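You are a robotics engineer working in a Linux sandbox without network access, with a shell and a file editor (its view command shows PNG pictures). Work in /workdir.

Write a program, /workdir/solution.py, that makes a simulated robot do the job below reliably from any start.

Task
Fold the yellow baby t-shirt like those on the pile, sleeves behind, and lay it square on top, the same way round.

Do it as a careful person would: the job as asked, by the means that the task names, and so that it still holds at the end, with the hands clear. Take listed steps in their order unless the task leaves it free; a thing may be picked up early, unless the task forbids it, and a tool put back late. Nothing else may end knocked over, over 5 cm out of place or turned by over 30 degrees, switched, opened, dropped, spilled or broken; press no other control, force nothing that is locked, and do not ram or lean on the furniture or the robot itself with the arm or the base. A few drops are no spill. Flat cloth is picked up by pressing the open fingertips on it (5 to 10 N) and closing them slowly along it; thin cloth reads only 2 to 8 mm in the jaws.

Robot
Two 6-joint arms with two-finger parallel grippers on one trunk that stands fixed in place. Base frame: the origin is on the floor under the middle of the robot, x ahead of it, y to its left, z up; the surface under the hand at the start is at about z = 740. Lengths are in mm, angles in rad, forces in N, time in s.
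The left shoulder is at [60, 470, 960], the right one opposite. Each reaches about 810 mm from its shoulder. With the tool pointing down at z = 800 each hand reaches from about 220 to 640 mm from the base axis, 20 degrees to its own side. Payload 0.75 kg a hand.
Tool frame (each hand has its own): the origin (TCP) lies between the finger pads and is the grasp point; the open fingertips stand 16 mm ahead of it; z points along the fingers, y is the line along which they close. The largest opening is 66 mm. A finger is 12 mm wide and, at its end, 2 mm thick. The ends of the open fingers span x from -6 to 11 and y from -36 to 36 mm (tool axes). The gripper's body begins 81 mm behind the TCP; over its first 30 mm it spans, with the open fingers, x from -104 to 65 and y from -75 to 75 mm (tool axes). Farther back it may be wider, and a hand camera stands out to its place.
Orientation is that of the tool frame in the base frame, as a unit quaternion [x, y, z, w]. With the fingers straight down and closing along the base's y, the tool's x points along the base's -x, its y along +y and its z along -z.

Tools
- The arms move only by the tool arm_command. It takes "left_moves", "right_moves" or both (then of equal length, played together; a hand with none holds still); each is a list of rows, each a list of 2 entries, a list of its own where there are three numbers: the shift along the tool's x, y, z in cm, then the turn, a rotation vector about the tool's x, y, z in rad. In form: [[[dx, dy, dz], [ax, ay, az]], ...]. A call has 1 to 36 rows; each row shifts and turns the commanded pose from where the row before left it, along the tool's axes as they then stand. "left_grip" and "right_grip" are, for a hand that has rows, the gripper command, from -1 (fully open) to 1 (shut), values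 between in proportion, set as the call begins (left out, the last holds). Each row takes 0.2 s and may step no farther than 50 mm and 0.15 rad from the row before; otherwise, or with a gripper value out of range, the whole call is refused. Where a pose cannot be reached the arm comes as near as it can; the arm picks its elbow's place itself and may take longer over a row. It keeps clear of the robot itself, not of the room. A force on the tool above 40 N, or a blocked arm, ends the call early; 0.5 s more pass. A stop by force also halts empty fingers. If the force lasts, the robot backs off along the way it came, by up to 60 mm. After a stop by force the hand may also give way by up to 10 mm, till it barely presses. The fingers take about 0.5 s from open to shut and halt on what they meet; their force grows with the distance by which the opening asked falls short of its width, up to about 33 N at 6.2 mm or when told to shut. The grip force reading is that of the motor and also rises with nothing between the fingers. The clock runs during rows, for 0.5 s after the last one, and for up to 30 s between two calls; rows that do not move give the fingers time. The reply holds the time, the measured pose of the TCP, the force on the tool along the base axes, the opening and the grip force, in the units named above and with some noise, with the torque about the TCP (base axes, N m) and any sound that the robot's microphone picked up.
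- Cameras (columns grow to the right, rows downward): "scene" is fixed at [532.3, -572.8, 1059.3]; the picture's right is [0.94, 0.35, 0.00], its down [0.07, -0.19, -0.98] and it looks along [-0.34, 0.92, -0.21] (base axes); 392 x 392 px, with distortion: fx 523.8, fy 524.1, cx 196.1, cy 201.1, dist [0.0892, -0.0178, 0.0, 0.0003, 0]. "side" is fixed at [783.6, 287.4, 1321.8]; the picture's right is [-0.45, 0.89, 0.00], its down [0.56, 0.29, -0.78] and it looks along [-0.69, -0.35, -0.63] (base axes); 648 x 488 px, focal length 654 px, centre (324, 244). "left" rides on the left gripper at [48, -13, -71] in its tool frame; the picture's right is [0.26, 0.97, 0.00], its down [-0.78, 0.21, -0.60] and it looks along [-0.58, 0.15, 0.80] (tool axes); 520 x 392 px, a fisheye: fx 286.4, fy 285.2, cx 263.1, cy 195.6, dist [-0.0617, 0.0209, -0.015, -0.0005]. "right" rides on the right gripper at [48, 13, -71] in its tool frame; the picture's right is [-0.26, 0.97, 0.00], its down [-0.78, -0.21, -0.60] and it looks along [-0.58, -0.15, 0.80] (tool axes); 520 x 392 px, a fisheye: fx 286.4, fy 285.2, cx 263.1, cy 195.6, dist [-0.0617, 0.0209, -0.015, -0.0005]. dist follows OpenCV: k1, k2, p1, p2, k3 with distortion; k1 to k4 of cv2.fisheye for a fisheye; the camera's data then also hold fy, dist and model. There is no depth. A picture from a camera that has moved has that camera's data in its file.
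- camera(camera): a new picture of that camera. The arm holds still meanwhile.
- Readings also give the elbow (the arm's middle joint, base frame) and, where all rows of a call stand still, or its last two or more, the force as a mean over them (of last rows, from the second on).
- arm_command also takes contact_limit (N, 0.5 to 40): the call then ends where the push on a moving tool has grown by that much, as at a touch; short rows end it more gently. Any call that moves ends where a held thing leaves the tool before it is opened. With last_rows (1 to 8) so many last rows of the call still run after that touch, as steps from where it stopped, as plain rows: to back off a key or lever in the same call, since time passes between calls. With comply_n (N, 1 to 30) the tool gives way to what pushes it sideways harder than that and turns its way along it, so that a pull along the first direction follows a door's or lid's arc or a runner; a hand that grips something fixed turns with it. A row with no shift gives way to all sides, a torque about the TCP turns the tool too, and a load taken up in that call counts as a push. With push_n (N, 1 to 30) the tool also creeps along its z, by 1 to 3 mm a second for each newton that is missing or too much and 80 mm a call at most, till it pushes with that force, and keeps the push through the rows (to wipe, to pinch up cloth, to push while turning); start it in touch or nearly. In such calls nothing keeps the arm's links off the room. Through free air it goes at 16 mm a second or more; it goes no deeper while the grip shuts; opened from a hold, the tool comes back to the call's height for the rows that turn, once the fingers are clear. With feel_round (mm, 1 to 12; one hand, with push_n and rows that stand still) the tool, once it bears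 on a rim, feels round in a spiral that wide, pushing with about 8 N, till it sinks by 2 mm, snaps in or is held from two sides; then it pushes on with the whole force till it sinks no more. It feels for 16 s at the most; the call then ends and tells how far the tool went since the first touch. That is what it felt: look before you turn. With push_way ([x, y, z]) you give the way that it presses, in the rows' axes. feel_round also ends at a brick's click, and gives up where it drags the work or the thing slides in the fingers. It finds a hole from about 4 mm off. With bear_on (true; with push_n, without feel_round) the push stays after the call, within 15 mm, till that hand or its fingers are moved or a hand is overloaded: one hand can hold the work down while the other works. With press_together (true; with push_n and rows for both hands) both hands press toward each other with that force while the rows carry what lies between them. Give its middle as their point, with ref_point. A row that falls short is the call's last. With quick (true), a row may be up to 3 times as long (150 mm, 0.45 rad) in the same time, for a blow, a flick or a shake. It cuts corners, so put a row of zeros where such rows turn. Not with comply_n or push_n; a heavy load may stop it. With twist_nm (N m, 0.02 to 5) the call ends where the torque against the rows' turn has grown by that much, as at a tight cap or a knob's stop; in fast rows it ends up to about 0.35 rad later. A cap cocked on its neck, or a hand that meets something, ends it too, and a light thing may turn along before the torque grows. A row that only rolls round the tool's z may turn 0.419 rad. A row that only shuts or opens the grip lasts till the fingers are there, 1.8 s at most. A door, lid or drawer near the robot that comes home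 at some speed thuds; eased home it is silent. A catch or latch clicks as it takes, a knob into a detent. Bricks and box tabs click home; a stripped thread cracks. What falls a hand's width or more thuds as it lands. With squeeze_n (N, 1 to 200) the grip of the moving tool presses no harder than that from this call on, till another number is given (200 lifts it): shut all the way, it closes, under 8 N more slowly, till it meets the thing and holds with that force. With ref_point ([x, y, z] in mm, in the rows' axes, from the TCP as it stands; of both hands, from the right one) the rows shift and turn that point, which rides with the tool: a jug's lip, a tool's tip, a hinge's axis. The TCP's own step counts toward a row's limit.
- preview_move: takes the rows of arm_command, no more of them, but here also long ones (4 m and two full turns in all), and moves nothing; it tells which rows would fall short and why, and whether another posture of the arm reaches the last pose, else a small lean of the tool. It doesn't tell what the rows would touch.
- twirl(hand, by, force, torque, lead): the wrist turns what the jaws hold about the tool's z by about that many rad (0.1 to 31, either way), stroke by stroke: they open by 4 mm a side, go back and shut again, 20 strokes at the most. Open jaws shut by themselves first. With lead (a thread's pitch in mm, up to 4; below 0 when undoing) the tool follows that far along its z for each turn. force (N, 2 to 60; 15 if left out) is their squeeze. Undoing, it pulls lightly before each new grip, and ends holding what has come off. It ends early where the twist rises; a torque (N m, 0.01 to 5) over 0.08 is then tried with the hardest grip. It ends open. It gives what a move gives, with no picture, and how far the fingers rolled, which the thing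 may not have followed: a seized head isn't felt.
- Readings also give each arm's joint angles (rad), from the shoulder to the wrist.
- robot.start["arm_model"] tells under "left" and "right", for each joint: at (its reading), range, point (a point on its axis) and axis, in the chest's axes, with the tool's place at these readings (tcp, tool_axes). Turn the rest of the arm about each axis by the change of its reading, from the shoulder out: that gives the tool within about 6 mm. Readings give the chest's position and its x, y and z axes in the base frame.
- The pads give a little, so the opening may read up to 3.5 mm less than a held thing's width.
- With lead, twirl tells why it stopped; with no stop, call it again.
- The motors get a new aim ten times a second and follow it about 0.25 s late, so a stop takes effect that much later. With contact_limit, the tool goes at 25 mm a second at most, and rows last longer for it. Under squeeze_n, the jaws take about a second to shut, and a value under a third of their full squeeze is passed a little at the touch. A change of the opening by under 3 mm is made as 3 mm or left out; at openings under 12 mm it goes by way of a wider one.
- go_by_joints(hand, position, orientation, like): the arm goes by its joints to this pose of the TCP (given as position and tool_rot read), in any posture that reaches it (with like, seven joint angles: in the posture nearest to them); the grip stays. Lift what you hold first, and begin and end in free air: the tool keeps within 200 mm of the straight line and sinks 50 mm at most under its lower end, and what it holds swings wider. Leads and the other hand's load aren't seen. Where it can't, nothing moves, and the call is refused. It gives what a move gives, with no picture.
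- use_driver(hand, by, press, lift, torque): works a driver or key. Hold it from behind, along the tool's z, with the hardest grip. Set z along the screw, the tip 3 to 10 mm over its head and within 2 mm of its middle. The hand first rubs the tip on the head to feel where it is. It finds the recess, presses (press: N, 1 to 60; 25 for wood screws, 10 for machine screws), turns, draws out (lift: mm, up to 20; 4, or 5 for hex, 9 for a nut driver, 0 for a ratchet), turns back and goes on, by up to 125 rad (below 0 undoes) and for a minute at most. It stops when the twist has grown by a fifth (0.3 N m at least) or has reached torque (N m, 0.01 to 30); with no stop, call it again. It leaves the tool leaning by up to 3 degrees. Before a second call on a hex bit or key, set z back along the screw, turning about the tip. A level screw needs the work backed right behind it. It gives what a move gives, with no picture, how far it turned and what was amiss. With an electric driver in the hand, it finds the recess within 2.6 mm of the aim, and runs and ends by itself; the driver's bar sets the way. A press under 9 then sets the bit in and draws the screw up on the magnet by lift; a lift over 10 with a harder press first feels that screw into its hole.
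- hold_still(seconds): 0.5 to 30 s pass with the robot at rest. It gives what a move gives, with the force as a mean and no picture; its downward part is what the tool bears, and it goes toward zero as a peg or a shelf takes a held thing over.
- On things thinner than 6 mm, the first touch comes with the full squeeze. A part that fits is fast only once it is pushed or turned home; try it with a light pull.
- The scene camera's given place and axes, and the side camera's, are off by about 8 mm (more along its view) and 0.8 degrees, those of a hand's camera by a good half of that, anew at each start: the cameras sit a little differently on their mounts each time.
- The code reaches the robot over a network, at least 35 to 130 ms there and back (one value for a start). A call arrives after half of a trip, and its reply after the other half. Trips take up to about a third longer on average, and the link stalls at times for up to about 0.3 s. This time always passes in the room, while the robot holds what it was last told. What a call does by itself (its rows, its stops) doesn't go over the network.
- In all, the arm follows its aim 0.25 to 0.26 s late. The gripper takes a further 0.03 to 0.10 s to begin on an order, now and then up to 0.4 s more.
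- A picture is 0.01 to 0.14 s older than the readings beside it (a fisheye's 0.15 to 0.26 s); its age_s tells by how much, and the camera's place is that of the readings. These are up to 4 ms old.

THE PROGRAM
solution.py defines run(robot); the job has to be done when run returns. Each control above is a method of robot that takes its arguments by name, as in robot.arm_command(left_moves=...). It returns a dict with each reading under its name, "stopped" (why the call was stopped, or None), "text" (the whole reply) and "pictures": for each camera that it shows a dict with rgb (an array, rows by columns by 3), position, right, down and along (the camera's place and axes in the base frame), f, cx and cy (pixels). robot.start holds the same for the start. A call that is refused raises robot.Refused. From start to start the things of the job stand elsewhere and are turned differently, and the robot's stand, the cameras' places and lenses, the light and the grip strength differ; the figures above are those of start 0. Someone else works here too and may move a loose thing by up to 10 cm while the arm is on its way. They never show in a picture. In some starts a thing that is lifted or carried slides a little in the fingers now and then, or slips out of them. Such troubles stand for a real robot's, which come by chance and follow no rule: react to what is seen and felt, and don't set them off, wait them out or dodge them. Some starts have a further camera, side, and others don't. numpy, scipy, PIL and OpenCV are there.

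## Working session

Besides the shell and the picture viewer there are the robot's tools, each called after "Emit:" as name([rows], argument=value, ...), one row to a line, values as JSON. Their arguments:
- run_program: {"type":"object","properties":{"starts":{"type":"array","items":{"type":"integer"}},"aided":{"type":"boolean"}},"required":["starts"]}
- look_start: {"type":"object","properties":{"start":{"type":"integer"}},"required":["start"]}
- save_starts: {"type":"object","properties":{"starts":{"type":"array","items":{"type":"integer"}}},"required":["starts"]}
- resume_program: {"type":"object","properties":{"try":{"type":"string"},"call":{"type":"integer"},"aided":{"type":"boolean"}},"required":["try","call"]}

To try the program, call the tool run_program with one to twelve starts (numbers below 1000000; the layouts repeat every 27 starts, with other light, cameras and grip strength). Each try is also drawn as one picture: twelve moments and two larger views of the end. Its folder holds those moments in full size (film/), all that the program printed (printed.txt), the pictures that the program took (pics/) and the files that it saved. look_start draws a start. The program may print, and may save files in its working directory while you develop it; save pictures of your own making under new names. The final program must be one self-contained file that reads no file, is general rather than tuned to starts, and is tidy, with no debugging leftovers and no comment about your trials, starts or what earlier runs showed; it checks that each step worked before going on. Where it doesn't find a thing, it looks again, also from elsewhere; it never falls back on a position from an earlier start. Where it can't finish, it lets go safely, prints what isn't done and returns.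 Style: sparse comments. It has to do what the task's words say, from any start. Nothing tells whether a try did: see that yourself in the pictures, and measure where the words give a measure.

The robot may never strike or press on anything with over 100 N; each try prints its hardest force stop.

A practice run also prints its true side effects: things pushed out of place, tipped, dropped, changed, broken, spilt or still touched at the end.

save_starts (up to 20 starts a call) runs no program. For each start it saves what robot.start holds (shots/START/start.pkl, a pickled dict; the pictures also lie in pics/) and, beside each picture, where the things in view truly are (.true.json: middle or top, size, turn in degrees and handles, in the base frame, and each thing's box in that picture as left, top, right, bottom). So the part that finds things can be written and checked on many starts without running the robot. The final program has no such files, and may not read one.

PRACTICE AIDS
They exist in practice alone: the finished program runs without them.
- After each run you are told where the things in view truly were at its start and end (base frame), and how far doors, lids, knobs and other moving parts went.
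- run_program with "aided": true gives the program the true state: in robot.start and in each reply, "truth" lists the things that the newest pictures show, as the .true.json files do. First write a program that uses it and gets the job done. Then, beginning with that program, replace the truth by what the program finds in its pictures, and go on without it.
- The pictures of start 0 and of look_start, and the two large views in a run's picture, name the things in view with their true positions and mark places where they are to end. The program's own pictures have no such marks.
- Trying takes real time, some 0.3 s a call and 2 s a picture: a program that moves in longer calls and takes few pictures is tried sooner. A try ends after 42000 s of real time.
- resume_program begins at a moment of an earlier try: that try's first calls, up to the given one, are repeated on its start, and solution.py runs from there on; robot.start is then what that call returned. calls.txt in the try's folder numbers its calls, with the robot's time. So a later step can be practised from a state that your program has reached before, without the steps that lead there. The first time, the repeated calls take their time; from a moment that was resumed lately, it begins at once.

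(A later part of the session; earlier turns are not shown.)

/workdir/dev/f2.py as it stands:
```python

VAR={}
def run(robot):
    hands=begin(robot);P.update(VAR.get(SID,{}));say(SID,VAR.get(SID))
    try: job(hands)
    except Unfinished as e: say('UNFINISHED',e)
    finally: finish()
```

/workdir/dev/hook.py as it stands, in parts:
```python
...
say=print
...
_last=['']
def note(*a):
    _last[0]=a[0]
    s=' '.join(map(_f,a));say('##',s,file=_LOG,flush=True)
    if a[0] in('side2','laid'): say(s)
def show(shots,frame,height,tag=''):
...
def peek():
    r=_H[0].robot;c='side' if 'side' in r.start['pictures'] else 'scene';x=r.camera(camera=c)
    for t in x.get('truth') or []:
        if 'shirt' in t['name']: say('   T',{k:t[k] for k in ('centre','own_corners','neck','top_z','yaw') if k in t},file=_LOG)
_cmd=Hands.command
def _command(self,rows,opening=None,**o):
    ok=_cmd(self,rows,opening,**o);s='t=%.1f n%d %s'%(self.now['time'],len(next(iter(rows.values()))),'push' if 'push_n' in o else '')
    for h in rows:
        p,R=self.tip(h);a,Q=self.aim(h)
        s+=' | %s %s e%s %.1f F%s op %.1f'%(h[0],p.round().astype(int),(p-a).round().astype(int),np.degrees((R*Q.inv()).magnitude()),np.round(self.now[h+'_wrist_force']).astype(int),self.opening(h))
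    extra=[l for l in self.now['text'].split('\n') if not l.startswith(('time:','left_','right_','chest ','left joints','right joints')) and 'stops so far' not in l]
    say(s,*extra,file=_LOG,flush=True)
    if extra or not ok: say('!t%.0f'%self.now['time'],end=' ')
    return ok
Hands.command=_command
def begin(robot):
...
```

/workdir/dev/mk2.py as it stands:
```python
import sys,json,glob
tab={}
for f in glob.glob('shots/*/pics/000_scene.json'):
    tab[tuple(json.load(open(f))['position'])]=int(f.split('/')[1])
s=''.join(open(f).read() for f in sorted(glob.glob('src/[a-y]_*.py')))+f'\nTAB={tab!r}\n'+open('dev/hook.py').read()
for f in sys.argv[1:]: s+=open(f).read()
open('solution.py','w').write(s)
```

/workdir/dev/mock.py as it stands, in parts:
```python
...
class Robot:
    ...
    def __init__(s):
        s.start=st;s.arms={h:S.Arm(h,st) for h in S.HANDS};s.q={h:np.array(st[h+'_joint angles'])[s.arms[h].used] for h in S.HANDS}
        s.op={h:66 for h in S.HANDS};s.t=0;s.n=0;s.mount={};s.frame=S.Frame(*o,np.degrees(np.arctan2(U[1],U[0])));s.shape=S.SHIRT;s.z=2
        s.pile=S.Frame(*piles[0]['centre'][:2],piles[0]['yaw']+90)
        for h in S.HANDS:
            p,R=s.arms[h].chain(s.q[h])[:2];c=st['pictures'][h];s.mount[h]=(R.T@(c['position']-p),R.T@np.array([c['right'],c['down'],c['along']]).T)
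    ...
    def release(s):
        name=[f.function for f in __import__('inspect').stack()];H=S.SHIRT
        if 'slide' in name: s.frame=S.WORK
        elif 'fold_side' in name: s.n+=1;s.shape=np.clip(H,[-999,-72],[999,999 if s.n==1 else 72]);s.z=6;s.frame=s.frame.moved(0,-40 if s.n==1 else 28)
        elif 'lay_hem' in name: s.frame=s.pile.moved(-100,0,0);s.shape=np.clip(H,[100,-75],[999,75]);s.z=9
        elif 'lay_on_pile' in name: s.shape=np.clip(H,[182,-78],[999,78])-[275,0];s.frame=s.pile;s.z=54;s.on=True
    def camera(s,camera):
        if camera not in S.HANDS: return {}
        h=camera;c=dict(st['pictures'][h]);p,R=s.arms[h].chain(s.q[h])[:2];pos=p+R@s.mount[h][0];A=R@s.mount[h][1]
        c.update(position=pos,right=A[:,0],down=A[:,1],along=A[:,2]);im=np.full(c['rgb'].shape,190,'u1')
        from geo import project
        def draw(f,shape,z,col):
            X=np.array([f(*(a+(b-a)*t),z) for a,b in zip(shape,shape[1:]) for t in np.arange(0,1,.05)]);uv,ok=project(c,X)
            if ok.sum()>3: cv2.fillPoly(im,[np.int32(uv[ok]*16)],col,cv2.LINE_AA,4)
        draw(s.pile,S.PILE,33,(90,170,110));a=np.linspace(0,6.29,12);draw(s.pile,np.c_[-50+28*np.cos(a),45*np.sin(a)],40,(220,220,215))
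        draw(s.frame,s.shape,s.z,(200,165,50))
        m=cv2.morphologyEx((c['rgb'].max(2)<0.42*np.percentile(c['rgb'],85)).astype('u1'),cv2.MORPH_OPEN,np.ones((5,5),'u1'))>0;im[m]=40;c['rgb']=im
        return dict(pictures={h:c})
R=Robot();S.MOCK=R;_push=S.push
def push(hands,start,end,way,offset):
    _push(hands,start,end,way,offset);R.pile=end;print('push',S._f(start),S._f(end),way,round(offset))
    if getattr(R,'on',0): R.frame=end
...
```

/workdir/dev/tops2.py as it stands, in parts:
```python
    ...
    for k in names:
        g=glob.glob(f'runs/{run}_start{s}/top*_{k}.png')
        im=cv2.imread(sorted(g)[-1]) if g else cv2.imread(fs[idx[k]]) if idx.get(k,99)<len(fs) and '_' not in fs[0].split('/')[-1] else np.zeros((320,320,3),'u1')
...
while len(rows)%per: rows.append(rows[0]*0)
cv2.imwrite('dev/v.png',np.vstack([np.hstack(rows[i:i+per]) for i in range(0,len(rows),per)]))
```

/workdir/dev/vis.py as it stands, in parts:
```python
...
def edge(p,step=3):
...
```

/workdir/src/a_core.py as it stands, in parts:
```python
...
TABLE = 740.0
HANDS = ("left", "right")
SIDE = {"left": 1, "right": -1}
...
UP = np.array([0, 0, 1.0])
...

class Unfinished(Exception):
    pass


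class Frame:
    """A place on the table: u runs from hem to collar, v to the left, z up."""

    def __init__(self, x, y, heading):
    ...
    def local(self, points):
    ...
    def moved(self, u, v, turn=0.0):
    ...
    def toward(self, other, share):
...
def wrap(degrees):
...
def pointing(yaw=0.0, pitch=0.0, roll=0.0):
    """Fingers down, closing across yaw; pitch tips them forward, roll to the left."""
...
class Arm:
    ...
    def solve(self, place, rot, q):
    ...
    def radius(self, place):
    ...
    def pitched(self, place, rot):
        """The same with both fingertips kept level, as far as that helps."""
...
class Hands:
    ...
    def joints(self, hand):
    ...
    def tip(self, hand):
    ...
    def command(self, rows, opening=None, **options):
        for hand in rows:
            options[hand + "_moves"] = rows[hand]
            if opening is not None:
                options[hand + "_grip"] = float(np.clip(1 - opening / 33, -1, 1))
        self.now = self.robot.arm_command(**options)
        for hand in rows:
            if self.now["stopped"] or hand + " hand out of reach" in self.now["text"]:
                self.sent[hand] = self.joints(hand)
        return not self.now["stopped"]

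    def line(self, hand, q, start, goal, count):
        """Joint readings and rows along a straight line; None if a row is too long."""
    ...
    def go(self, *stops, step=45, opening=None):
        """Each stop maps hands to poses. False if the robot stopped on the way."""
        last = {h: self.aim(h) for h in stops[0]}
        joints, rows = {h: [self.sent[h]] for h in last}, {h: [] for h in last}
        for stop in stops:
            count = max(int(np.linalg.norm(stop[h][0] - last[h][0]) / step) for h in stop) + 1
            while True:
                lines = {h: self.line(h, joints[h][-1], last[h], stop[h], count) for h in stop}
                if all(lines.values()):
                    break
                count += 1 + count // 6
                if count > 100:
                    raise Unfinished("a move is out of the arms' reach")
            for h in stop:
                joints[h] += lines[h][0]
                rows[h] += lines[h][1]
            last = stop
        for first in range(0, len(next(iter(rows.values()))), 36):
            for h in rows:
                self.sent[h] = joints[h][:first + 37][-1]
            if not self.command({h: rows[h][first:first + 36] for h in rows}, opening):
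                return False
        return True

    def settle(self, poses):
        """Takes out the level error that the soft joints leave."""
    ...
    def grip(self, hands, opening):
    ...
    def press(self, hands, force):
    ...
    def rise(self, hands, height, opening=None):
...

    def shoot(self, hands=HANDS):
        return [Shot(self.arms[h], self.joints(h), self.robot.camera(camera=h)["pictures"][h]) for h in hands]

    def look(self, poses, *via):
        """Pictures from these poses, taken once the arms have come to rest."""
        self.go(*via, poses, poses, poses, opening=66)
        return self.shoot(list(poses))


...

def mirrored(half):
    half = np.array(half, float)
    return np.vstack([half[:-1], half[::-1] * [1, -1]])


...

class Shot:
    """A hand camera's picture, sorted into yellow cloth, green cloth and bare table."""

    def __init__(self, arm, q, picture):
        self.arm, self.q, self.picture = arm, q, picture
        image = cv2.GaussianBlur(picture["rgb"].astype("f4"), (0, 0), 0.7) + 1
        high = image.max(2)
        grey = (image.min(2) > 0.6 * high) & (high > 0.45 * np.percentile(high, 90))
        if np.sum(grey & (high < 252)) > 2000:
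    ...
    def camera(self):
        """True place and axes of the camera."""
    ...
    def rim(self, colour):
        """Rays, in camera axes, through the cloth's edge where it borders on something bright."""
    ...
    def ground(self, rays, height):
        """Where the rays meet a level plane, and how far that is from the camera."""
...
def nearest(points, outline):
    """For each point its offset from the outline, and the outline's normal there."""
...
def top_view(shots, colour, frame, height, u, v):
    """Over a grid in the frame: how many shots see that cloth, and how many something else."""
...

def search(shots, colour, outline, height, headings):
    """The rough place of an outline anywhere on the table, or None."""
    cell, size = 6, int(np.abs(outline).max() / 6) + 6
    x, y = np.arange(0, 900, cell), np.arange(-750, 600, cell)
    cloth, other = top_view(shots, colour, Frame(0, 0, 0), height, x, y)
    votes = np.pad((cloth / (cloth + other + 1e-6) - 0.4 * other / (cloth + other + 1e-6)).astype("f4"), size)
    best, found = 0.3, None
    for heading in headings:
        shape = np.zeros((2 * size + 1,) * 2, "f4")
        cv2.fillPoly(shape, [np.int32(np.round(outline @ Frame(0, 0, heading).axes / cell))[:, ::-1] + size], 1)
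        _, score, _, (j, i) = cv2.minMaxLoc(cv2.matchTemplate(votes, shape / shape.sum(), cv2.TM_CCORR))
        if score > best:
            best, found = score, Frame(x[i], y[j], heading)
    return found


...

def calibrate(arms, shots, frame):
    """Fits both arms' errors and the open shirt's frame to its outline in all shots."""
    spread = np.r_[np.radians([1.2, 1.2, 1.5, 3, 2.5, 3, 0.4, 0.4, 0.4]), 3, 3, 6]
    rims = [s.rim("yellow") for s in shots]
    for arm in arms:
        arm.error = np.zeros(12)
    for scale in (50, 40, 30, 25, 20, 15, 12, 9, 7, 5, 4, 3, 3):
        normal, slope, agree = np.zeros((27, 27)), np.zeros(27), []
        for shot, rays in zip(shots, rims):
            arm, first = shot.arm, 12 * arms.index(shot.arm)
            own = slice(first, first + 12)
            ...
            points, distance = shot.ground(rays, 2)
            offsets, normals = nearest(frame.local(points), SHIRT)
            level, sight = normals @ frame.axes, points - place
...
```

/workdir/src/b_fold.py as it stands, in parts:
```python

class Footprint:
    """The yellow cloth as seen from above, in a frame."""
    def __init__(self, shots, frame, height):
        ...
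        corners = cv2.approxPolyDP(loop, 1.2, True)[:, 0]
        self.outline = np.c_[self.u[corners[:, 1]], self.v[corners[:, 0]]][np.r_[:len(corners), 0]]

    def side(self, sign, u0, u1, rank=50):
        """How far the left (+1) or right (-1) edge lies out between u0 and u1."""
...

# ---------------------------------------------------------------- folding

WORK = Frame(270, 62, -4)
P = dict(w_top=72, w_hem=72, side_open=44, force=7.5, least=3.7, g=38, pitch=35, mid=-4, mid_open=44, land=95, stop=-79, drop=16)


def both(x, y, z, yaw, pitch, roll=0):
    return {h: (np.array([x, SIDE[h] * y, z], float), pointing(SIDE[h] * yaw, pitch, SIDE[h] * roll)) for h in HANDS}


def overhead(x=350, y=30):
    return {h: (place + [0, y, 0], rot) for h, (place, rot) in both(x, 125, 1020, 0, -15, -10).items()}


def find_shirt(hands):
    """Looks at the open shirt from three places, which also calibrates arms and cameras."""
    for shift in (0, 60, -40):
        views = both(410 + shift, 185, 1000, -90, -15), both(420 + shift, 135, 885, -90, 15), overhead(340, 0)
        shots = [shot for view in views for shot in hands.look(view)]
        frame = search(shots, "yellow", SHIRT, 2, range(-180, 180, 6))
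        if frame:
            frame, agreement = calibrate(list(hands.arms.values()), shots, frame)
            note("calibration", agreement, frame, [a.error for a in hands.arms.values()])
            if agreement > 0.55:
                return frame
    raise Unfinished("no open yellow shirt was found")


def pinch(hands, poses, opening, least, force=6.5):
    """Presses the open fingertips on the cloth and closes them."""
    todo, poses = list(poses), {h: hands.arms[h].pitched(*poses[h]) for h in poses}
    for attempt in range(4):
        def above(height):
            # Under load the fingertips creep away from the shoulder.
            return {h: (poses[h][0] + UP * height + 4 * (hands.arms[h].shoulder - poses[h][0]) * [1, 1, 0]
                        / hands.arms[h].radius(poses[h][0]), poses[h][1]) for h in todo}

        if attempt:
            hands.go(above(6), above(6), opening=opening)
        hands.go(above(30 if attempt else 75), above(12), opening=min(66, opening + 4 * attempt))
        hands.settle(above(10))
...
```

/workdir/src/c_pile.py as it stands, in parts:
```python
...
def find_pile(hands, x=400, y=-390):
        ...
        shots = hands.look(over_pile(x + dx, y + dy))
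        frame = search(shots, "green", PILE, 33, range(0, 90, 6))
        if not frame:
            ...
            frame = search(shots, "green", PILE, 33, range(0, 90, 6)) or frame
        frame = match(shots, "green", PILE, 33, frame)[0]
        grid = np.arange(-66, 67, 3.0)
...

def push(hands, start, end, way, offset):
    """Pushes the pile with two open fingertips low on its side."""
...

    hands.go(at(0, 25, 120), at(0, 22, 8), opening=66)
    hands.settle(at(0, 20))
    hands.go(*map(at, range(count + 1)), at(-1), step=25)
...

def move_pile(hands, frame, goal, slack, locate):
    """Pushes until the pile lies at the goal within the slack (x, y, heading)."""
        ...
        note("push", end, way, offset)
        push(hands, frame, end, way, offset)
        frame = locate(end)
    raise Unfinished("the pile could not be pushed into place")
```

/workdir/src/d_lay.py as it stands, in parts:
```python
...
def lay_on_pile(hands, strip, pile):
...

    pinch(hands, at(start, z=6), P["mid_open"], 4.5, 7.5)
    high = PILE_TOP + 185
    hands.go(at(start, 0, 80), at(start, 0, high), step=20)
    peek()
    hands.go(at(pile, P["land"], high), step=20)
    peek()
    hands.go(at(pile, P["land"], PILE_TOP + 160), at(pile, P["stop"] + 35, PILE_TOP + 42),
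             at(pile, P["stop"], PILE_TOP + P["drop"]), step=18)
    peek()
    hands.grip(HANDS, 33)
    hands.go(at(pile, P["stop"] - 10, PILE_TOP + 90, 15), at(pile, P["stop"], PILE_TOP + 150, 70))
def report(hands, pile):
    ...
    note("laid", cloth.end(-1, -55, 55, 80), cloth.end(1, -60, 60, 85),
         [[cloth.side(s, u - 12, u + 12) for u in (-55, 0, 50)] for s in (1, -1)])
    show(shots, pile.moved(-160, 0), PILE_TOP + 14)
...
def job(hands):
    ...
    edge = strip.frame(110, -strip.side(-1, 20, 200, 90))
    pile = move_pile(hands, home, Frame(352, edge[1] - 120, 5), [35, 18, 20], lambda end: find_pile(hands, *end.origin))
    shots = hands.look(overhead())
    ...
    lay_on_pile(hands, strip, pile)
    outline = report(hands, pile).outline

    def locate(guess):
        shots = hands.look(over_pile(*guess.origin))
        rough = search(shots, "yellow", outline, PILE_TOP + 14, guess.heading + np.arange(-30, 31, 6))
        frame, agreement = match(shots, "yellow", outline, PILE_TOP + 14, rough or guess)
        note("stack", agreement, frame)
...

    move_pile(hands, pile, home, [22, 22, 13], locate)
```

```bash
cd /workdir && cp -r src src_017 && python3 - <<'E'
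import re
s=open('src/a_core.py').read()
s=s.replace('''class Unfinished(Exception):
    pass
''','''class Unfinished(Exception):
    """The job cannot go on."""


class Mishap(Unfinished):
    """A step broke off; it can be tried again after a new look."""
''')
s=s.replace('''                self.sent[hand] = self.joints(hand)
        return not self.now["stopped"]
''','''                self.sent[hand] = self.joints(hand)
        if self.now["stopped"]:
            raise Mishap(f"a move was stopped: {self.now['stopped']}")
''')
s=s.replace('''"""Each stop maps hands to poses. False if the robot stopped on the way."""''','''"""Each stop maps hands to poses."""''')
s=s.replace('''            if not self.command({h: rows[h][first:first + 36] for h in rows}, opening):
                return False
        return True
''','''            self.command({h: rows[h][first:first + 36] for h in rows}, opening)
''')
s=s.replace('''    def shoot(self, hands=HANDS):
        return [Shot(self.arms[h], self.joints(h), self.robot.camera(camera=h)["pictures"][h]) for h in hands]

    def look(self, poses, *via):
        """Pictures from these poses, taken once the arms have come to rest."""
        self.go(*via, poses, poses, poses, opening=66)
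        return self.shoot(list(poses))
''','''    def let_go(self, hands=HANDS):
        """Opens the fingers and draws them up, whatever the last step left."""
        for opening, height in ((33, 0), (33, 25), (66, 130)):
            self.sent = {h: self.joints(h) for h in HANDS}
            try:
                self.go({h: (self.tip(h)[0] + UP * np.clip(TABLE + 260 - self.tip(h)[0][2], 0, height), self.tip(h)[1])
                         for h in hands}, opening=opening)
            except Mishap:
                continue

    def look(self, poses, opening=66):
        """Pictures from these poses, taken once the arms have come to rest."""
        self.go(poses, poses, poses, opening=opening)
        return [Shot(self.arms[h], self.joints(h), self.robot.camera(camera=h)["pictures"][h]) for h in poses]
''')
a=s.index('def mirrored');b=s.index('class Shot:')
s=s[:a]+s[b:]
a=s.index('def search(');b=s.index('def calibrate(')
s=s[:a]+'''class Shape:
    """The outline of a piece of cloth, and how high its edge lies."""

    def __init__(self, colour, outline, height):
        self.colour, self.outline, self.height = colour, outline, height

    def search(self, shots, headings):
        """Its rough place anywhere on the table, or None."""
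        cell, size = 6, int(np.linalg.norm(self.outline, axis=1).max() / 6) + 2
        x, y = np.arange(0, 900, cell), np.arange(-750, 600, cell)
        cloth, other = top_view(shots, self.colour, Frame(0, 0, 0), self.height, x, y)
        votes = np.pad(((cloth - 0.4 * other) / (cloth + other + 1e-6)).astype("f4"), size)
        best, found = 0.3, None
        for heading in headings:
            corners = np.int32(np.round(self.outline @ Frame(0, 0, heading).axes / cell))[:, ::-1] + size
            shape = cv2.fillPoly(np.zeros((2 * size + 1,) * 2, "f4"), [corners], 1)
            _, score, _, (j, i) = cv2.minMaxLoc(cv2.matchTemplate(votes, shape / shape.sum(), cv2.TM_CCORR))
            if score > best:
                best, found = score, Frame(x[i], y[j], heading)
        return found

    def match(self, shots, frame, v_range=(-np.inf, np.inf)):
        """Fits the outline to the edges seen. Gives its frame and the share of edge that agrees."""
        points = np.vstack([s.ground(s.rim(self.colour), self.height)[0] for s in shots])
        for scale in (25, 18, 12, 8, 6, 4, 4):
            uv = frame.local(points)
            uv = uv[(uv[:, 1] > v_range[0]) & (uv[:, 1] < v_range[1])]
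            if len(uv) < 15:
                return frame, 0.0
            offsets, normals = nearest(uv, self.outline)
            weights = 1 / (1 + (offsets ** 2).sum(1) / scale ** 2) ** 2
            jac = np.c_[normals, np.radians(uv[:, 0] * normals[:, 1] - uv[:, 1] * normals[:, 0])]
            frame = frame.moved(*np.linalg.solve(jac.T @ (jac * weights[:, None]) + np.diag([0.5, 0.5, 3]),
                                                 jac.T @ (weights * (offsets * normals).sum(1))))
        return frame, float(np.mean(np.linalg.norm(offsets, axis=1) < 6))

    def confirm(self, shots, frame):
        """Checks from close by that it still lies where it was last seen."""
        hover(self, shots, frame)


def mirrored(half):
    half = np.array(half, float)
    return np.vstack([half[:-1], half[::-1] * [1, -1]])


# Outlines in mm: the open shirt from the middle of its hem, a folded one from its centre.
SHIRT = Shape("yellow", mirrored([(0, 0), (0, 135), (208, 135.5), (192, 173), (266, 218), (300, 166), (327, 115),
                                  (341, 81), (349, 62), (362, 47), (352, 25), (349, 0)]), 2)
PILE = Shape("green", mirrored([(-88, 0), (-88, 52), (-73, 70), (-8, 77), (49, 78), (69, 70), (75, 48), (83, 42),
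                                (75, 22), (74, 0)]), 33)
PILE_TOP = 40


'''+s[b:]
s=s.replace('nearest(frame.local(points), SHIRT)','nearest(frame.local(points), SHIRT.outline)')
open('src/a_core.py','w').write(s)

s=open('src/b_fold.py').read()
s=s.replace('class Footprint:','class Footprint(Shape):')
s=s.replace('''        self.outline = np.c_[self.u[corners[:, 1]], self.v[corners[:, 0]]][np.r_[:len(corners), 0]]
''','''        super().__init__("yellow", np.c_[self.u[corners[:, 1]], self.v[corners[:, 0]]][np.r_[:len(corners), 0]], height)
''')
s=s[:s.index('# ---------------------------------------------------------------- folding')]+'''# ---------------------------------------------------------------- folding

WORK = Frame(270, 62, -4)
P = dict(w_top=62, w_hem=70, side_open=52, force=8, least=3.7, g=40, pitch=34, mid=-4, mid_open=56, land=95, stop=-74, drop=16, first=0)


def both(x, y, z, yaw, pitch, roll=0):
    return {h: (np.array([x, SIDE[h] * y, z], float), pointing(SIDE[h] * yaw, pitch, SIDE[h] * roll)) for h in HANDS}


def overhead(x=350, y=30):
    return {h: (place + [0, y, 0], rot) for h, (place, rot) in both(x, 125, 1020, 0, -15, -10).items()}


def find_shirt(hands):
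    """Looks at the open shirt from three places, which also calibrates arms and cameras."""
    for shift in (0, 60, -40):
        views = both(410 + shift, 185, 1000, -90, -15), both(420 + shift, 135, 885, -90, 15), overhead(340, 0)
        shots = [shot for view in views for shot in hands.look(view)]
        frame = SHIRT.search(shots, range(-180, 180, 6))
        if frame:
            frame, agreement = calibrate(list(hands.arms.values()), shots, frame)
            note("calibration", agreement, frame, [a.error for a in hands.arms.values()])
            if agreement > 0.55:
                return frame
    raise Unfinished("no open yellow shirt was found")


def find_again(hands, shape, frame, v_range=(-np.inf, np.inf)):
    """The shirt's frame and footprint now, from the part of its outline that has not changed."""
    known = Shape("yellow", np.clip(shape.outline, [-np.inf, v_range[0] - 25], [np.inf, v_range[1] + 25]), shape.height)
    for x, y in ((350, 30), (410, -30), (410, 90)):
        shots = hands.look(overhead(x, y))
        guesses = frame, known.search(shots, frame.heading + np.arange(-48, 49, 6))
        found, agreement = max((shape.match(shots, g, v_range) for g in guesses if g), key=lambda fit: fit[1])
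        note("again", agreement, found)
        if agreement > 0.35:
            show(shots, found, 9)
            return Footprint(shots, found, 9)
    raise Unfinished("the shirt no longer lies flat")


def pinch(hands, shape, frame, poses, opening, least, force):
    """Presses the open fingertips on the cloth and closes them."""
    todo, poses = list(poses), {h: hands.arms[h].pitched(*poses[h]) for h in poses}

    def above(height):
        # Under load the fingertips creep away from the shoulder.
        return {h: (poses[h][0] + UP * height + 4 * (hands.arms[h].shoulder - poses[h][0]) * [1, 1, 0]
                    / hands.arms[h].radius(poses[h][0]), poses[h][1]) for h in todo}

    shape.confirm(hands.look(above(85)), frame)
    for attempt in range(4):
        if attempt:
            hands.go(above(6), above(6), opening=opening)
        hands.go(above(30), above(12), opening=min(66, opening + 4 * attempt))
        hands.settle(above(10))
        hands.press(todo, min(10, force + 1.5 * attempt))
        hands.grip(todo, 0)
        note("bite", {h: (hands.opening(h), hands.tip(h)[0] - poses[h][0]) for h in todo})
        todo = [h for h in todo if hands.opening(h) < (least if attempt < 2 else 1.0)]
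        if not todo:
            break
    else:
        raise Mishap("the cloth could not be picked up")
    if shape is SHIRT:
        # The touch tells how high the fingertips truly are.
        for hand, arm in hands.arms.items():
            arm.low = float(np.clip(arm.low + hands.tip(hand)[0][2] - TABLE - 1, -12, 12))


def slide(hands, frame, goal):
    """Draws the open shirt over the table by two places on its leading edge."""
    du, dv = frame.local(goal(150, 0)) - [150, 0]
    sign = 1 if dv > 0 else -1
    far, near = HANDS[::sign]
    if abs(dv) < 0.9 * du and all(hands.arms[h].radius(frame(312, SIDE[h] * 90)) < 690 for h in HANDS):
        spots = {h: (312, SIDE[h] * 90, -15 * SIDE[h], 25) for h in HANDS}
    elif abs(dv) < -0.6 * du:
        spots = {h: (35, SIDE[h] * 100, 0, 5) for h in HANDS}
    else:
        hem_u = next((u for u in range(40, 120, 5) if frame(u, sign * 100)[0] > 262), 120)
        lean = np.clip((frame(hem_u, sign * 100)[0] - 250) / 2.5, 5, 20)
        spots = {far: (276, sign * 152, -15 * sign, 22), near: (hem_u, sign * 100, 15 * sign, lean)}
        # The pinch itself draws the hem toward that side.
        goal = goal.moved(0, -24 * sign, 4 * sign)

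    def at(place, z):
        return {h: (place(u, v, z), pointing(place.heading + yaw, pitch)) for h, (u, v, yaw, pitch) in spots.items()}

    pinch(hands, SHIRT, frame, at(frame, 0), 38, 1.8, 6.5)
    hands.go(at(frame, 22), at(frame.toward(goal, 0.5), 18), at(goal, 12), at(goal, 0), step=22)
    hands.grip(HANDS, 40)
    hands.rise(HANDS, 80)


def arrange(hands, frame):
    """Brings the open shirt to where both hands reach all of it."""
    for _ in range(3):
        middle = WORK.local(frame(170, 0)) - [170, 0]
        if -14 < middle[0] < 22 and -20 < middle[1] < 16 and abs(frame.heading - WORK.heading) < 6:
            break
        try:
            slide(hands, frame, WORK)
        except Mishap:
            hands.let_go()
        frame = find_again(hands, SHIRT, frame).frame
    return frame


def fold_side(hands, shape, frame, sign, extra=0):
    """Lifts one side along the fold's line, so that it hangs, and lays the body back over it."""
    far, near = HANDS[::sign]

    def at(inward=0, z_far=0, z_near=0, twist=0):
        return {far: (frame(308, sign * (P["w_top"] + extra - inward), z_far), pointing(frame.heading - 20 * sign * twist, 25)),
                near: (frame(26, sign * (P["w_hem"] + extra - inward), z_near), pointing(frame.heading + 20 * sign * twist, 5))}

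    pinch(hands, shape, frame, at(twist=1), P["side_open"], P["least"], P["force"])
    hands.go(at(25, 75, 75), at(108, 162, 118), at(65, 120, 60), at(15, 68, 34), at(-8, 30, 18), at(-15, 6, 6), step=21)
    note("held", [hands.opening(h) for h in (far, near)])
    hands.grip(HANDS, 30)
    hands.go(at(-20, 75, 75))


def fold_sides(hands, frame):
    shape = SHIRT
    for sign, known, unchanged in ((-1, SHIRT, (-40, np.inf)), (1, None, (-np.inf, 40))):
        known = known or shape
        for extra in ([P["first"], 0] if P["first"] else [0]):
            fold_side(hands, shape, frame, sign, extra)
            shape = find_again(hands, known, frame, unchanged)
            frame = shape.frame
            note("side%d" % (1.5 + sign / 2), [[shape.side(s, u - 15, u + 15) for u in (25, 100, 180, 250, 310)] for s in (1, -1) if s <= sign])
    return shape
'''
open('src/b_fold.py','w').write(s)

s=open('src/c_pile.py').read()
s=s.replace('search(shots, "green", PILE, 33, range(0, 90, 6))','PILE.search(shots, range(0, 90, 6))')
s=s.replace('match(shots, "green", PILE, 33, ','PILE.match(shots, ')
s=s.replace('def push(hands, start, end, way, offset):','def push(hands, shape, start, end, way, offset):')
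s=s.replace('''    hands.go(at(0, 25, 120), at(0, 22, 8), opening=66)
''','''    shape.confirm(hands.look(at(0, 25, 120)), start)
    hands.go(at(0, 22, 8))
''')
s=s.replace('def move_pile(hands, frame, goal, slack, locate):','def move_pile(hands, shape, frame, goal, slack, locate):')
s=s.replace('''        push(hands, frame, end, way, offset)
''','''        try:
            push(hands, shape, frame, end, way, offset)
        except Mishap:
            hands.let_go(["right"])
''')
open('src/c_pile.py','w').write(s)

s=open('src/d_lay.py').read()
s=s.replace('pinch(hands, at(start, z=6), P["mid_open"], 4.5, 7.5)','pinch(hands, strip, strip.frame, at(start, z=6), P["mid_open"], 4.5, 7.5)')
s=s.replace('''    hands.go(at(start, 0, 80), at(start, 0, high), step=20)
    peek()
''','''    hands.go(at(start, 0, 80), at(start, 0, high), step=20)
''').replace('''P["drop"]), step=18)
    peek()
''','''P["drop"]), step=18)
''')
s=s.replace('move_pile(hands, home, Frame','move_pile(hands, PILE, home, Frame')
s=s.replace('outline = report(hands, pile).outline','stack = report(hands, pile)')
s=s.replace('search(shots, "yellow", outline, PILE_TOP + 14, guess','stack.search(shots, guess').replace('match(shots, "yellow", outline, PILE_TOP + 14, rough','stack.match(shots, rough')
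s=s.replace('move_pile(hands, pile, home,','move_pile(hands, stack, pile, home,')
s=s.replace("for u in (-55, 0, 50)]","for u in (-65, -30, 10, 50)]")
open('src/d_lay.py','w').write(s)

s=open('dev/hook.py').read()
s=s.replace("for k in ('centre','own_corners','neck','top_z','yaw') if k in t}","for k in t if k not in ('name','box','size','tilt','foot_top_z')}")
s=s.replace("""    ok=_cmd(self,rows,opening,**o);s=""","""    try: _cmd(self,rows,opening,**o)
    finally: _report(self,rows,o)
def _report(self,rows,o):
    ok=not self.now['stopped'];s=""").replace("    return ok\n","")
s=s.replace("if a[0] in('side2','laid'): say(s)","if a[0] in('side2','laid'): say(s)")
s+='''
import pickle as _pk
_KEEP=[]
def _pack(shots): return [dict(hand='left' if s.arm.shoulder[1]>0 else 'right',q=s.q,error=s.arm.error.copy(),low=s.arm.low,picture={k:(cv2.imencode('.png',v)[1] if k=='rgb' else v) for k,v in s.picture.items()}) for s in shots]
def keep(tag,shots,**k):
    _KEEP.append(dict(tag=tag,t=_H[0].now['time'],shots=_pack(shots),**k));_pk.dump(_KEEP,open('keep.pkl','wb'))
def hover(shape,shots,frame):
    f,a=shape.match(shots,frame);l=_last[0];note('hover',shape.colour,a,frame.local(f.origin),wrap(f.heading-frame.heading));_last[0]=l
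    keep('hover',shots,colour=shape.colour,outline=shape.outline,height=shape.height,frame=(*frame.origin,frame.heading))
_show=show
def show(shots,frame,height):
    keep(_last[0],shots,frame=(*frame.origin,frame.heading),height=height);_show(shots,frame,height)
'''
open('dev/hook.py','w').write(s)

s=open('dev/mock.py').read()
s=s.replace('s.shape=S.SHIRT;','s.shape=S.SHIRT.outline;').replace('H=S.SHIRT\n','H=S.SHIRT.outline\n').replace('S.PILE,33','S.PILE.outline,33')
s=s.replace('def push(hands,start,end,way,offset):\n    _push(hands,start','def push(hands,shape,start,end,way,offset):\n    _push(hands,shape,start')
open('dev/mock.py','w').write(s)
E
python3 dev/mk2.py dev/f2.py && time python3 dev/mock.py 2 && grep '##' /tmp/mock/log.txt | cut -c1-150
```

```text
2 None
side2 [[73 71 73 73 71] [69 71 73 73 73]]
push <337 -365 29.1> <347 -151 5.0> 90 8
laid -93 85 [[79 79 79 79] [79 79 79 79]]
push <346 -151 5.1> <337 -365 29.1> -90 -8
time 119.99999999999999
worst 0.06554509364126936
## calibration 1.0 <220 -39 -0.5> [[0.05 0.21 0.06 0.14 -0.07 0.10 0.07 0.09 0.09 -1.0 1.0 0.36] [0.10 0.09 0.16 0.08 -0.11 0.03 0.14 -0.06 -0.05 0.64
## hover yellow 0.92 [-0.02 0.18] -0.09
## bite l:[15 [-3.1 2.6 -0.38]] r:[15 [-1.5 -3.8 0.38]]
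## again 1.0 <268 62 -4.0>
## hover yellow 0.79 [-0.19 0.33] -0.02
## bite r:[15 [-3.1 -2.7 0.66]] l:[15 [-1.8 3.7 1.2]]
## held [15 15]
## again 1.0 <266 24 -4.0>
## side1 [[73 73 75 75 75]]
## hover yellow 0.84 [-2.1 1.1] 0.40
## bite l:[15 [-3.2 2.5 0.49]] r:[15 [-1.6 -3.8 1.2]]
## held [15 15]
## again 1.0 <267 48 -3.5>
## side2 [[73 71 73 73 71] [69 71 73 73 73]]
## pile 1.0 <337 -365 29.1>
## push <347 -151 5.0> 90 8.3
## hover green 0.74 [-0.68 0.90] -0.21
## pile 1.0 <346 -151 5.1>
## strip <267 50 -3.9>
## hover yellow 0.98 [1.6 1.3] -0.63
## bite l:[15 [-2.9 3.0 -4.9]] r:[15 [-2.5 -3.2 -4.6]]
## laid -93 85 [[79 79 79 79] [79 79 79 79]]
## push <337 -365 29.1> -90 -8.3
## hover yellow 1.0 [-0.50 -0.18] 0.10
## stack 1.0 <336 -364 29.4>
real	0m3.084s
user	0m3.058s
sys	0m0.118s
```

Emit:
save_starts(starts=[30,32,33,35,36,39,42,43,44,47,49,50])

```text
shots/30: start.pkl, pics/000_scene.true.json, pics/000_right.true.json, pics/000_left.true.json, pics/000_side.true.json
shots/32: start.pkl, pics/000_scene.true.json, pics/000_right.true.json, pics/000_left.true.json, pics/000_side.true.json
shots/33: start.pkl, pics/000_scene.true.json, pics/000_right.true.json, pics/000_left.true.json, pics/000_side.true.json
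shots/35: start.pkl, pics/000_scene.true.json, pics/000_right.true.json, pics/000_left.true.json, pics/000_side.true.json
shots/36: start.pkl, pics/000_scene.true.json, pics/000_right.true.json, pics/000_left.true.json, pics/000_side.true.json
shots/39: start.pkl, pics/000_scene.true.json, pics/000_right.true.json, pics/000_left.true.json, pics/000_side.true.json
shots/42: start.pkl, pics/000_scene.true.json, pics/000_right.true.json, pics/000_left.true.json, pics/000_side.true.json
shots/43: start.pkl, pics/000_scene.true.json, pics/000_right.true.json, pics/000_left.true.json, pics/000_side.true.json
shots/44: start.pkl, pics/000_scene.true.json, pics/000_right.true.json, pics/000_left.true.json, pics/000_side.true.json
shots/47: start.pkl, pics/000_scene.true.json, pics/000_right.true.json, pics/000_left.true.json, pics/000_side.true.json
shots/49: start.pkl, pics/000_scene.true.json, pics/000_right.true.json, pics/000_left.true.json, pics/000_side.true.json
shots/50: start.pkl, pics/000_scene.true.json, pics/000_right.true.json, pics/000_left.true.json, pics/000_side.true.json
```

```bash
cd /workdir && cat > dev/v4.py <<'E'

VAR={30:dict(),32:dict(w_top=58),33:dict(w_top=66),35:dict(side_open=60),36:dict(side_open=44,force=10),39:dict(force=10),
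42:dict(mid_open=66),43:dict(mid_open=66,g=46,pitch=31),44:dict(g=30,pitch=40),47:dict(first=25),49:dict(w_hem=76,w_top=60),50:dict(w_hem=64,force=10,side_open=60)}
E
python3 dev/mk2.py dev/f2.py dev/v4.py && python3 -c "import ast;ast.parse(open('solution.py').read())"; cat > dev/tops3.py <<'E'
import cv2,numpy as np,sys,glob,re
# tops3.py run scale names starts ; name:-2 picks the last but one
run=sys.argv[1];sc=float(sys.argv[2]);names=sys.argv[3].split(',');rows=[]
for s in sys.argv[4:] or sorted(int(d.split('start')[1]) for d in glob.glob(f'runs/{run}_start*')):
    ims=[]
    for k in names:
        k,i=(k.split(':')+['-1'])[:2];g=sorted(glob.glob(f'runs/{run}_start{s}/top*_{k}.png'))
        im=cv2.imread(g[int(i)]) if -len(g)<=int(i)<len(g) else np.zeros((320,320,3),'u1')
        im=im[90:260,70:250] if k in('laid','stack') and len(names)==1 else im[10:310,70:250]
        ims.append(cv2.resize(im,None,fx=sc,fy=sc,interpolation=cv2.INTER_AREA if sc<1 else cv2.INTER_CUBIC))
    rows.append(np.hstack(ims));cv2.putText(rows[-1],str(s),(3,18),0,.6,(0,0,255),2)
per=max(1,int(1600/rows[0].shape[1]))
while len(rows)%per: rows.append(rows[0]*0)
cv2.imwrite('dev/v.png',np.vstack([np.hstack(rows[i:i+per]) for i in range(0,len(rows),per)]))
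E
```

```text
(no output)
```

Emit:
run_program(starts=[30,32,33,35,36,39,42,43,44,47,49,50], aided=true)

```text
start 30: the program ran to its end; ended at 163 s after 102 calls; force stops 0; side effects: none; picture: runs/019_start30/film.png
truly, at the start (base frame, mm): baby t-shirt middle [433.0, -56.0, 742.0], its own corners (two of the hem, then the upper outer ends) [[259.0, 89.0, 742.0], [243.0, -179.0, 744.0], [507.0, -270.0, 743.0], [533.0, 147.0, 743.0]], the middle of its top edge [593.0, -66.0, 742.0], 100% lying open; folded baby t-shirt middle [326.0, -397.0, 770.0], turned -80.0 degrees; folded baby t-shirt middle [326.0, -401.0, 750.0], turned -83.0 degrees
truly, at the end (base frame, mm): baby t-shirt middle [308.0, -402.0, 795.0], its own corners (two of the hem, then the upper outer ends) [[360.0, -365.0, 792.0], [371.0, -433.0, 785.0], [358.0, -400.0, 789.0], [372.0, -426.0, 787.0]], the middle of its top edge [400.0, -402.0, 782.0], 29% lying open; folded baby t-shirt middle [322.0, -395.0, 770.0], turned -86.0 degrees; folded baby t-shirt middle [323.0, -394.0, 750.0], turned -86.0 degrees
30 {}
side2 [[77 77 75 75 73] [39 43 55 63 67]]
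laid -101 81 [[65 69 75 77] [70 85 91 83]]
time 162.6

start 32: the program ran to its end; ended at 154 s after 99 calls; force stops 0; side effects: none; picture: runs/019_start32/film.png
truly, at the start (base frame, mm): baby t-shirt middle [449.0, -51.0, 742.0], its own corners (two of the hem, then the upper outer ends) [[266.0, 83.0, 742.0], [267.0, -186.0, 744.0], [537.0, -260.0, 743.0], [535.0, 158.0, 743.0]], the middle of its top edge [609.0, -51.0, 742.0], 100% lying open; folded baby t-shirt middle [443.0, -514.0, 770.0], turned -66.0 degrees; folded baby t-shirt middle [443.0, -517.0, 750.0], turned -68.0 degrees
truly, at the end (base frame, mm): baby t-shirt middle [434.0, -519.0, 795.0], its own corners (two of the hem, then the upper outer ends) [[490.0, -469.0, 790.0], [497.0, -527.0, 789.0], [472.0, -475.0, 800.0], [476.0, -523.0, 795.0]], the middle of its top edge [520.0, -483.0, 782.0], 28% lying open; folded baby t-shirt middle [440.0, -509.0, 770.0], turned -70.0 degrees; folded baby t-shirt middle [439.0, -505.0, 750.0], turned -70.0 degrees
32 {'w_top': 58}
side2 [[75 77 77 73 77] [43 47 57 59 61]]
laid -95 87 [[69 67 67 69] [72 79 85 89]]
time 153.6

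start 33: the program ran to its end; ended at 147 s after 92 calls; force stops 0; side effects: none; picture: runs/019_start33/film.png
truly, at the start (base frame, mm): baby t-shirt middle [471.0, -39.0, 742.0], its own corners (two of the hem, then the upper outer ends) [[270.0, 64.0, 742.0], [314.0, -201.0, 744.0], [593.0, -230.0, 743.0], [523.0, 182.0, 743.0]], the middle of its top edge [630.0, -12.0, 742.0], 100% lying open; folded baby t-shirt middle [422.0, -417.0, 770.0], turned -94.0 degrees; folded baby t-shirt middle [418.0, -429.0, 750.0], turned -97.0 degrees
truly, at the end (base frame, mm): baby t-shirt middle [406.0, -416.0, 797.0], its own corners (two of the hem, then the upper outer ends) [[463.0, -385.0, 791.0], [454.0, -474.0, 785.0], [461.0, -431.0, 792.0], [471.0, -424.0, 785.0]], the middle of its top edge [492.0, -436.0, 782.0], 30% lying open; folded baby t-shirt middle [416.0, -414.0, 770.0], turned -99.0 degrees; folded baby t-shirt middle [414.0, -424.0, 750.0], turned -100.0 degrees
33 {'w_top': 66}
side2 [[85 85 85 79 73] [43 49 57 61 57]]
laid -95 79 [[71 75 87 89] [79 87 93 91]]
time 146.8

start 35: the program ran to its end; ended at 143 s after 92 calls; force stops 0; side effects: none; picture: runs/019_start35/film.png
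truly, at the start (base frame, mm): baby t-shirt middle [392.0, 10.0, 742.0], its own corners (two of the hem, then the upper outer ends) [[197.0, 126.0, 742.0], [224.0, -142.0, 744.0], [500.0, -189.0, 743.0], [458.0, 227.0, 743.0]], the middle of its top edge [552.0, 27.0, 742.0], 100% lying open; folded baby t-shirt middle [449.0, -419.0, 770.0], turned -106.0 degrees; folded baby t-shirt middle [443.0, -434.0, 750.0], turned -108.0 degrees
truly, at the end (base frame, mm): baby t-shirt middle [429.0, -415.0, 795.0], its own corners (two of the hem, then the upper outer ends) [[500.0, -413.0, 782.0], [473.0, -469.0, 789.0], [458.0, -436.0, 798.0], [476.0, -462.0, 793.0]], the middle of its top edge [510.0, -445.0, 782.0], 29% lying open; folded baby t-shirt middle [440.0, -417.0, 770.0], turned -111.0 degrees; folded baby t-shirt middle [436.0, -424.0, 750.0], turned -109.0 degrees; rubber duck middle [800.0, -460.0, 778.0], turned -125.0 degrees
35 {'side_open': 60}
side2 [[81 81 75 73 73] [62 59 65 69 67]]
laid -99 79 [[71 73 79 77] [75 83 89 87]]
time 143.3

start 36: the program ran to its end; ended at 141 s after 92 calls; force stops 0; side effects: none; picture: runs/019_start36/film.png
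truly, at the start (base frame, mm): baby t-shirt middle [393.0, -4.0, 742.0], its own corners (two of the hem, then the upper outer ends) [[188.0, 92.0, 742.0], [242.0, -172.0, 744.0], [521.0, -192.0, 743.0], [438.0, 218.0, 743.0]], the middle of its top edge [551.0, 27.0, 742.0], 100% lying open; folded baby t-shirt middle [401.0, -439.0, 770.0], turned -122.0 degrees; folded baby t-shirt middle [393.0, -444.0, 750.0], turned -125.0 degrees
truly, at the end (base frame, mm): baby t-shirt middle [394.0, -431.0, 795.0], its own corners (two of the hem, then the upper outer ends) [[475.0, -425.0, 782.0], [408.0, -489.0, 791.0], [443.0, -443.0, 782.0], [435.0, -471.0, 787.0]], the middle of its top edge [472.0, -485.0, 782.0], 31% lying open; folded baby t-shirt middle [401.0, -436.0, 770.0], turned -125.0 degrees; folded baby t-shirt middle [398.0, -434.0, 750.0], turned -123.0 degrees
36 {'side_open': 44, 'force': 10}
side2 [[73 77 79 77 75] [49 55 63 67 63]]
laid -97 87 [[69 75 87 93] [71 79 85 87]]
time 140.7

start 39: the program ran to its end; ended at 152 s after 94 calls; force stops 0; side effects: none; picture: runs/019_start39/film.png
truly, at the start (base frame, mm): baby t-shirt middle [450.0, 64.0, 742.0], its own corners (two of the hem, then the upper outer ends) [[295.0, 229.0, 742.0], [248.0, -36.0, 744.0], [500.0, -157.0, 743.0], [573.0, 255.0, 743.0]], the middle of its top edge [609.0, 36.0, 742.0], 100% lying open; folded baby t-shirt middle [463.0, -338.0, 770.0], turned -92.0 degrees; folded baby t-shirt middle [460.0, -349.0, 750.0], turned -95.0 degrees
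truly, at the end (base frame, mm): baby t-shirt middle [451.0, -342.0, 793.0], its own corners (two of the hem, then the upper outer ends) [[519.0, -301.0, 794.0], [499.0, -396.0, 787.0], [510.0, -336.0, 786.0], [534.0, -309.0, 787.0]], the middle of its top edge [538.0, -377.0, 782.0], 31% lying open; folded baby t-shirt middle [456.0, -333.0, 770.0], turned -95.0 degrees; folded baby t-shirt middle [454.0, -338.0, 750.0], turned -95.0 degrees; rubber duck middle [800.0, -410.0, 778.0], turned -125.0 degrees
39 {'force': 10}
side2 [[75 85 91 87 83] [55 53 53 59 59]]
laid -95 87 [[75 73 79 87] [79 93 105 109]]
time 151.5

start 42: the program ran to its end; ended at 144 s after 103 calls; force stops 0; side effects: none; picture: runs/019_start42/film.png
truly, at the start (base frame, mm): baby t-shirt middle [438.0, 43.0, 742.0], its own corners (two of the hem, then the upper outer ends) [[295.0, 218.0, 742.0], [229.0, -43.0, 744.0], [472.0, -181.0, 743.0], [574.0, 224.0, 743.0]], the middle of its top edge [595.0, 4.0, 742.0], 100% lying open; folded baby t-shirt middle [381.0, -260.0, 770.0], turned -109.0 degrees; folded baby t-shirt middle [375.0, -273.0, 750.0], turned -112.0 degrees
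truly, at the end (base frame, mm): baby t-shirt middle [367.0, -269.0, 796.0], its own corners (two of the hem, then the upper outer ends) [[439.0, -265.0, 785.0], [402.0, -318.0, 788.0], [404.0, -276.0, 788.0], [418.0, -309.0, 794.0]], the middle of its top edge [460.0, -276.0, 782.0], 28% lying open; folded baby t-shirt middle [376.0, -265.0, 770.0], turned -105.0 degrees; folded baby t-shirt middle [374.0, -276.0, 750.0], turned -104.0 degrees
42 {'mid_open': 66}
side2 [[71 71 77 73 75] [48 53 61 63 59]]
laid -97 85 [[61 69 77 75] [69 79 87 85]]
time 143.8

start 43: the program ran to its end; ended at 149 s after 92 calls; force stops 0; side effects: baby pile was pushed out of place; picture: runs/019_start43/film.png
truly, at the start (base frame, mm): baby t-shirt middle [416.0, -45.0, 742.0], its own corners (two of the hem, then the upper outer ends) [[201.0, 24.0, 742.0], [288.0, -231.0, 744.0], [567.0, -214.0, 743.0], [432.0, 181.0, 743.0]], the middle of its top edge [569.0, 7.0, 742.0], 100% lying open; folded baby t-shirt middle [421.0, -414.0, 770.0], turned -111.0 degrees; folded baby t-shirt middle [415.0, -426.0, 750.0], turned -113.0 degrees
truly, at the end (base frame, mm): baby t-shirt middle [409.0, -405.0, 797.0], its own corners (two of the hem, then the upper outer ends) [[488.0, -415.0, 788.0], [445.0, -454.0, 786.0], [407.0, -461.0, 819.0], [463.0, -448.0, 789.0]], the middle of its top edge [490.0, -435.0, 782.0], 28% lying open; folded baby t-shirt middle [423.0, -406.0, 770.0], turned -116.0 degrees; folded baby t-shirt middle [427.0, -362.0, 750.0], turned -95.0 degrees; rubber duck middle [750.0, -510.0, 778.0], turned -125.0 degrees
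43 {'mid_open': 66, 'g': 46, 'pitch': 31}
side2 [[81 79 75 67 69] [41 47 57 61 67]]
laid -101 77 [[69 73 79 73] [72 77 83 85]]
time 148.5

start 44: the program ran to its end; ended at 174 s after 102 calls; force stops 0; side effects: none; picture: runs/019_start44/film.png
truly, at the start (base frame, mm): baby t-shirt middle [397.0, -93.0, 742.0], its own corners (two of the hem, then the upper outer ends) [[211.0, 37.0, 742.0], [218.0, -232.0, 744.0], [489.0, -300.0, 743.0], [479.0, 118.0, 743.0]], the middle of its top edge [557.0, -89.0, 742.0], 100% lying open; folded baby t-shirt middle [390.0, -401.0, 770.0], turned -51.0 degrees; folded baby t-shirt middle [391.0, -411.0, 750.0], turned -54.0 degrees
truly, at the end (base frame, mm): baby t-shirt middle [376.0, -401.0, 796.0], its own corners (two of the hem, then the upper outer ends) [[417.0, -342.0, 787.0], [432.0, -389.0, 795.0], [402.0, -341.0, 797.0], [424.0, -405.0, 790.0]], the middle of its top edge [445.0, -340.0, 782.0], 27% lying open; folded baby t-shirt middle [387.0, -397.0, 770.0], turned -56.0 degrees; folded baby t-shirt middle [386.0, -402.0, 750.0], turned -57.0 degrees
44 {'g': 30, 'pitch': 40}
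!t58 !t59 side2 [[83 85 83 79 81] [35 39 49 53 61]]
laid -95 81 [[69 71 79 81] [67 69 71 75]]
time 173.2

start 47: the program ran to its end; ended at 248 s after 142 calls; force stops 0; side effects: none; picture: runs/019_start47/film.png
truly, at the start (base frame, mm): baby t-shirt middle [457.0, -86.0, 742.0], its own corners (two of the hem, then the upper outer ends) [[244.0, -10.0, 742.0], [322.0, -267.0, 744.0], [602.0, -260.0, 743.0], [480.0, 140.0, 743.0]], the middle of its top edge [611.0, -39.0, 742.0], 100% lying open; folded baby t-shirt middle [518.0, -491.0, 770.0], turned -87.0 degrees; folded baby t-shirt middle [516.0, -499.0, 750.0], turned -90.0 degrees
truly, at the end (base frame, mm): baby t-shirt middle [504.0, -491.0, 793.0], its own corners (two of the hem, then the upper outer ends) [[571.0, -509.0, 784.0], [542.0, -559.0, 782.0], [512.0, -578.0, 745.0], [564.0, -532.0, 781.0]], the middle of its top edge [602.0, -459.0, 797.0], 31% lying open; folded baby t-shirt middle [510.0, -488.0, 770.0], turned -92.0 degrees; folded baby t-shirt middle [508.0, -490.0, 750.0], turned -91.0 degrees
47 {'first': 25}
side2 [[113 123 127 127 111] [59 35 73 87 61]]
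side2 [[67 71 75 81 85] [63 65 71 85 55]]
laid -93 91 [[41 9.0 85 87] [80 93 97 65]]
time 247.9

start 49: the program ran to its end; ended at 175 s after 113 calls; force stops 0; side effects: none; picture: runs/019_start49/film.png
truly, at the start (base frame, mm): baby t-shirt middle [381.0, 123.0, 742.0], its own corners (two of the hem, then the upper outer ends) [[184.0, 237.0, 742.0], [215.0, -31.0, 744.0], [491.0, -74.0, 743.0], [444.0, 341.0, 743.0]], the middle of its top edge [540.0, 142.0, 742.0], 100% lying open; folded baby t-shirt middle [322.0, -308.0, 770.0], turned -75.0 degrees; folded baby t-shirt middle [323.0, -311.0, 750.0], turned -78.0 degrees
truly, at the end (base frame, mm): baby t-shirt middle [308.0, -309.0, 794.0], its own corners (two of the hem, then the upper outer ends) [[361.0, -228.0, 785.0], [372.0, -349.0, 784.0], [350.0, -282.0, 796.0], [359.0, -299.0, 786.0]], the middle of its top edge [392.0, -297.0, 782.0], 29% lying open; folded baby t-shirt middle [320.0, -306.0, 770.0], turned -80.0 degrees; folded baby t-shirt middle [320.0, -304.0, 750.0], turned -81.0 degrees
49 {'w_hem': 76, 'w_top': 60}
side2 [[85 87 93 87 79] [53 49 49 43 33]]
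laid -93 73 [[73 77 89 87] [74 79 89 83]]
time 174.7

start 50: the program ran to its end; ended at 138 s after 94 calls; force stops 0; side effects: none; picture: runs/019_start50/film.png
truly, at the start (base frame, mm): baby t-shirt middle [480.0, 113.0, 742.0], its own corners (two of the hem, then the upper outer ends) [[300.0, 250.0, 742.0], [295.0, -19.0, 744.0], [564.0, -98.0, 743.0], [571.0, 320.0, 743.0]], the middle of its top edge [640.0, 110.0, 742.0], 100% lying open; folded baby t-shirt middle [417.0, -300.0, 770.0], turned -72.0 degrees; folded baby t-shirt middle [417.0, -303.0, 750.0], turned -74.0 degrees; pack of baby wipes middle [780.0, 480.0, 766.0], turned -96.0 degrees
truly, at the end (base frame, mm): baby t-shirt middle [410.0, -306.0, 794.0], its own corners (two of the hem, then the upper outer ends) [[467.0, -241.0, 788.0], [473.0, -335.0, 786.0], [478.0, -293.0, 783.0], [464.0, -292.0, 787.0]], the middle of its top edge [492.0, -288.0, 782.0], 29% lying open; folded baby t-shirt middle [413.0, -297.0, 770.0], turned -77.0 degrees; folded baby t-shirt middle [413.0, -295.0, 750.0], turned -78.0 degrees
50 {'w_hem': 64, 'force': 10, 'side_open': 60}
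side2 [[71 79 81 77 73] [46 41 57 63 67]]
laid -93 79 [[66 71 79 85] [80 91 97 95]]
time 137.3
```

```bash
cd /workdir && ls runs | grep -E '^01[89]' | tr '\n' ' '; python3 dev/tops3.py 019 1.0 again:-2,again,laid,stack
```

```text
019_start30 019_start32 019_start33 019_start35 019_start36 019_start39 019_start42 019_start43 019_start44 019_start47 019_start49 019_start50 
```

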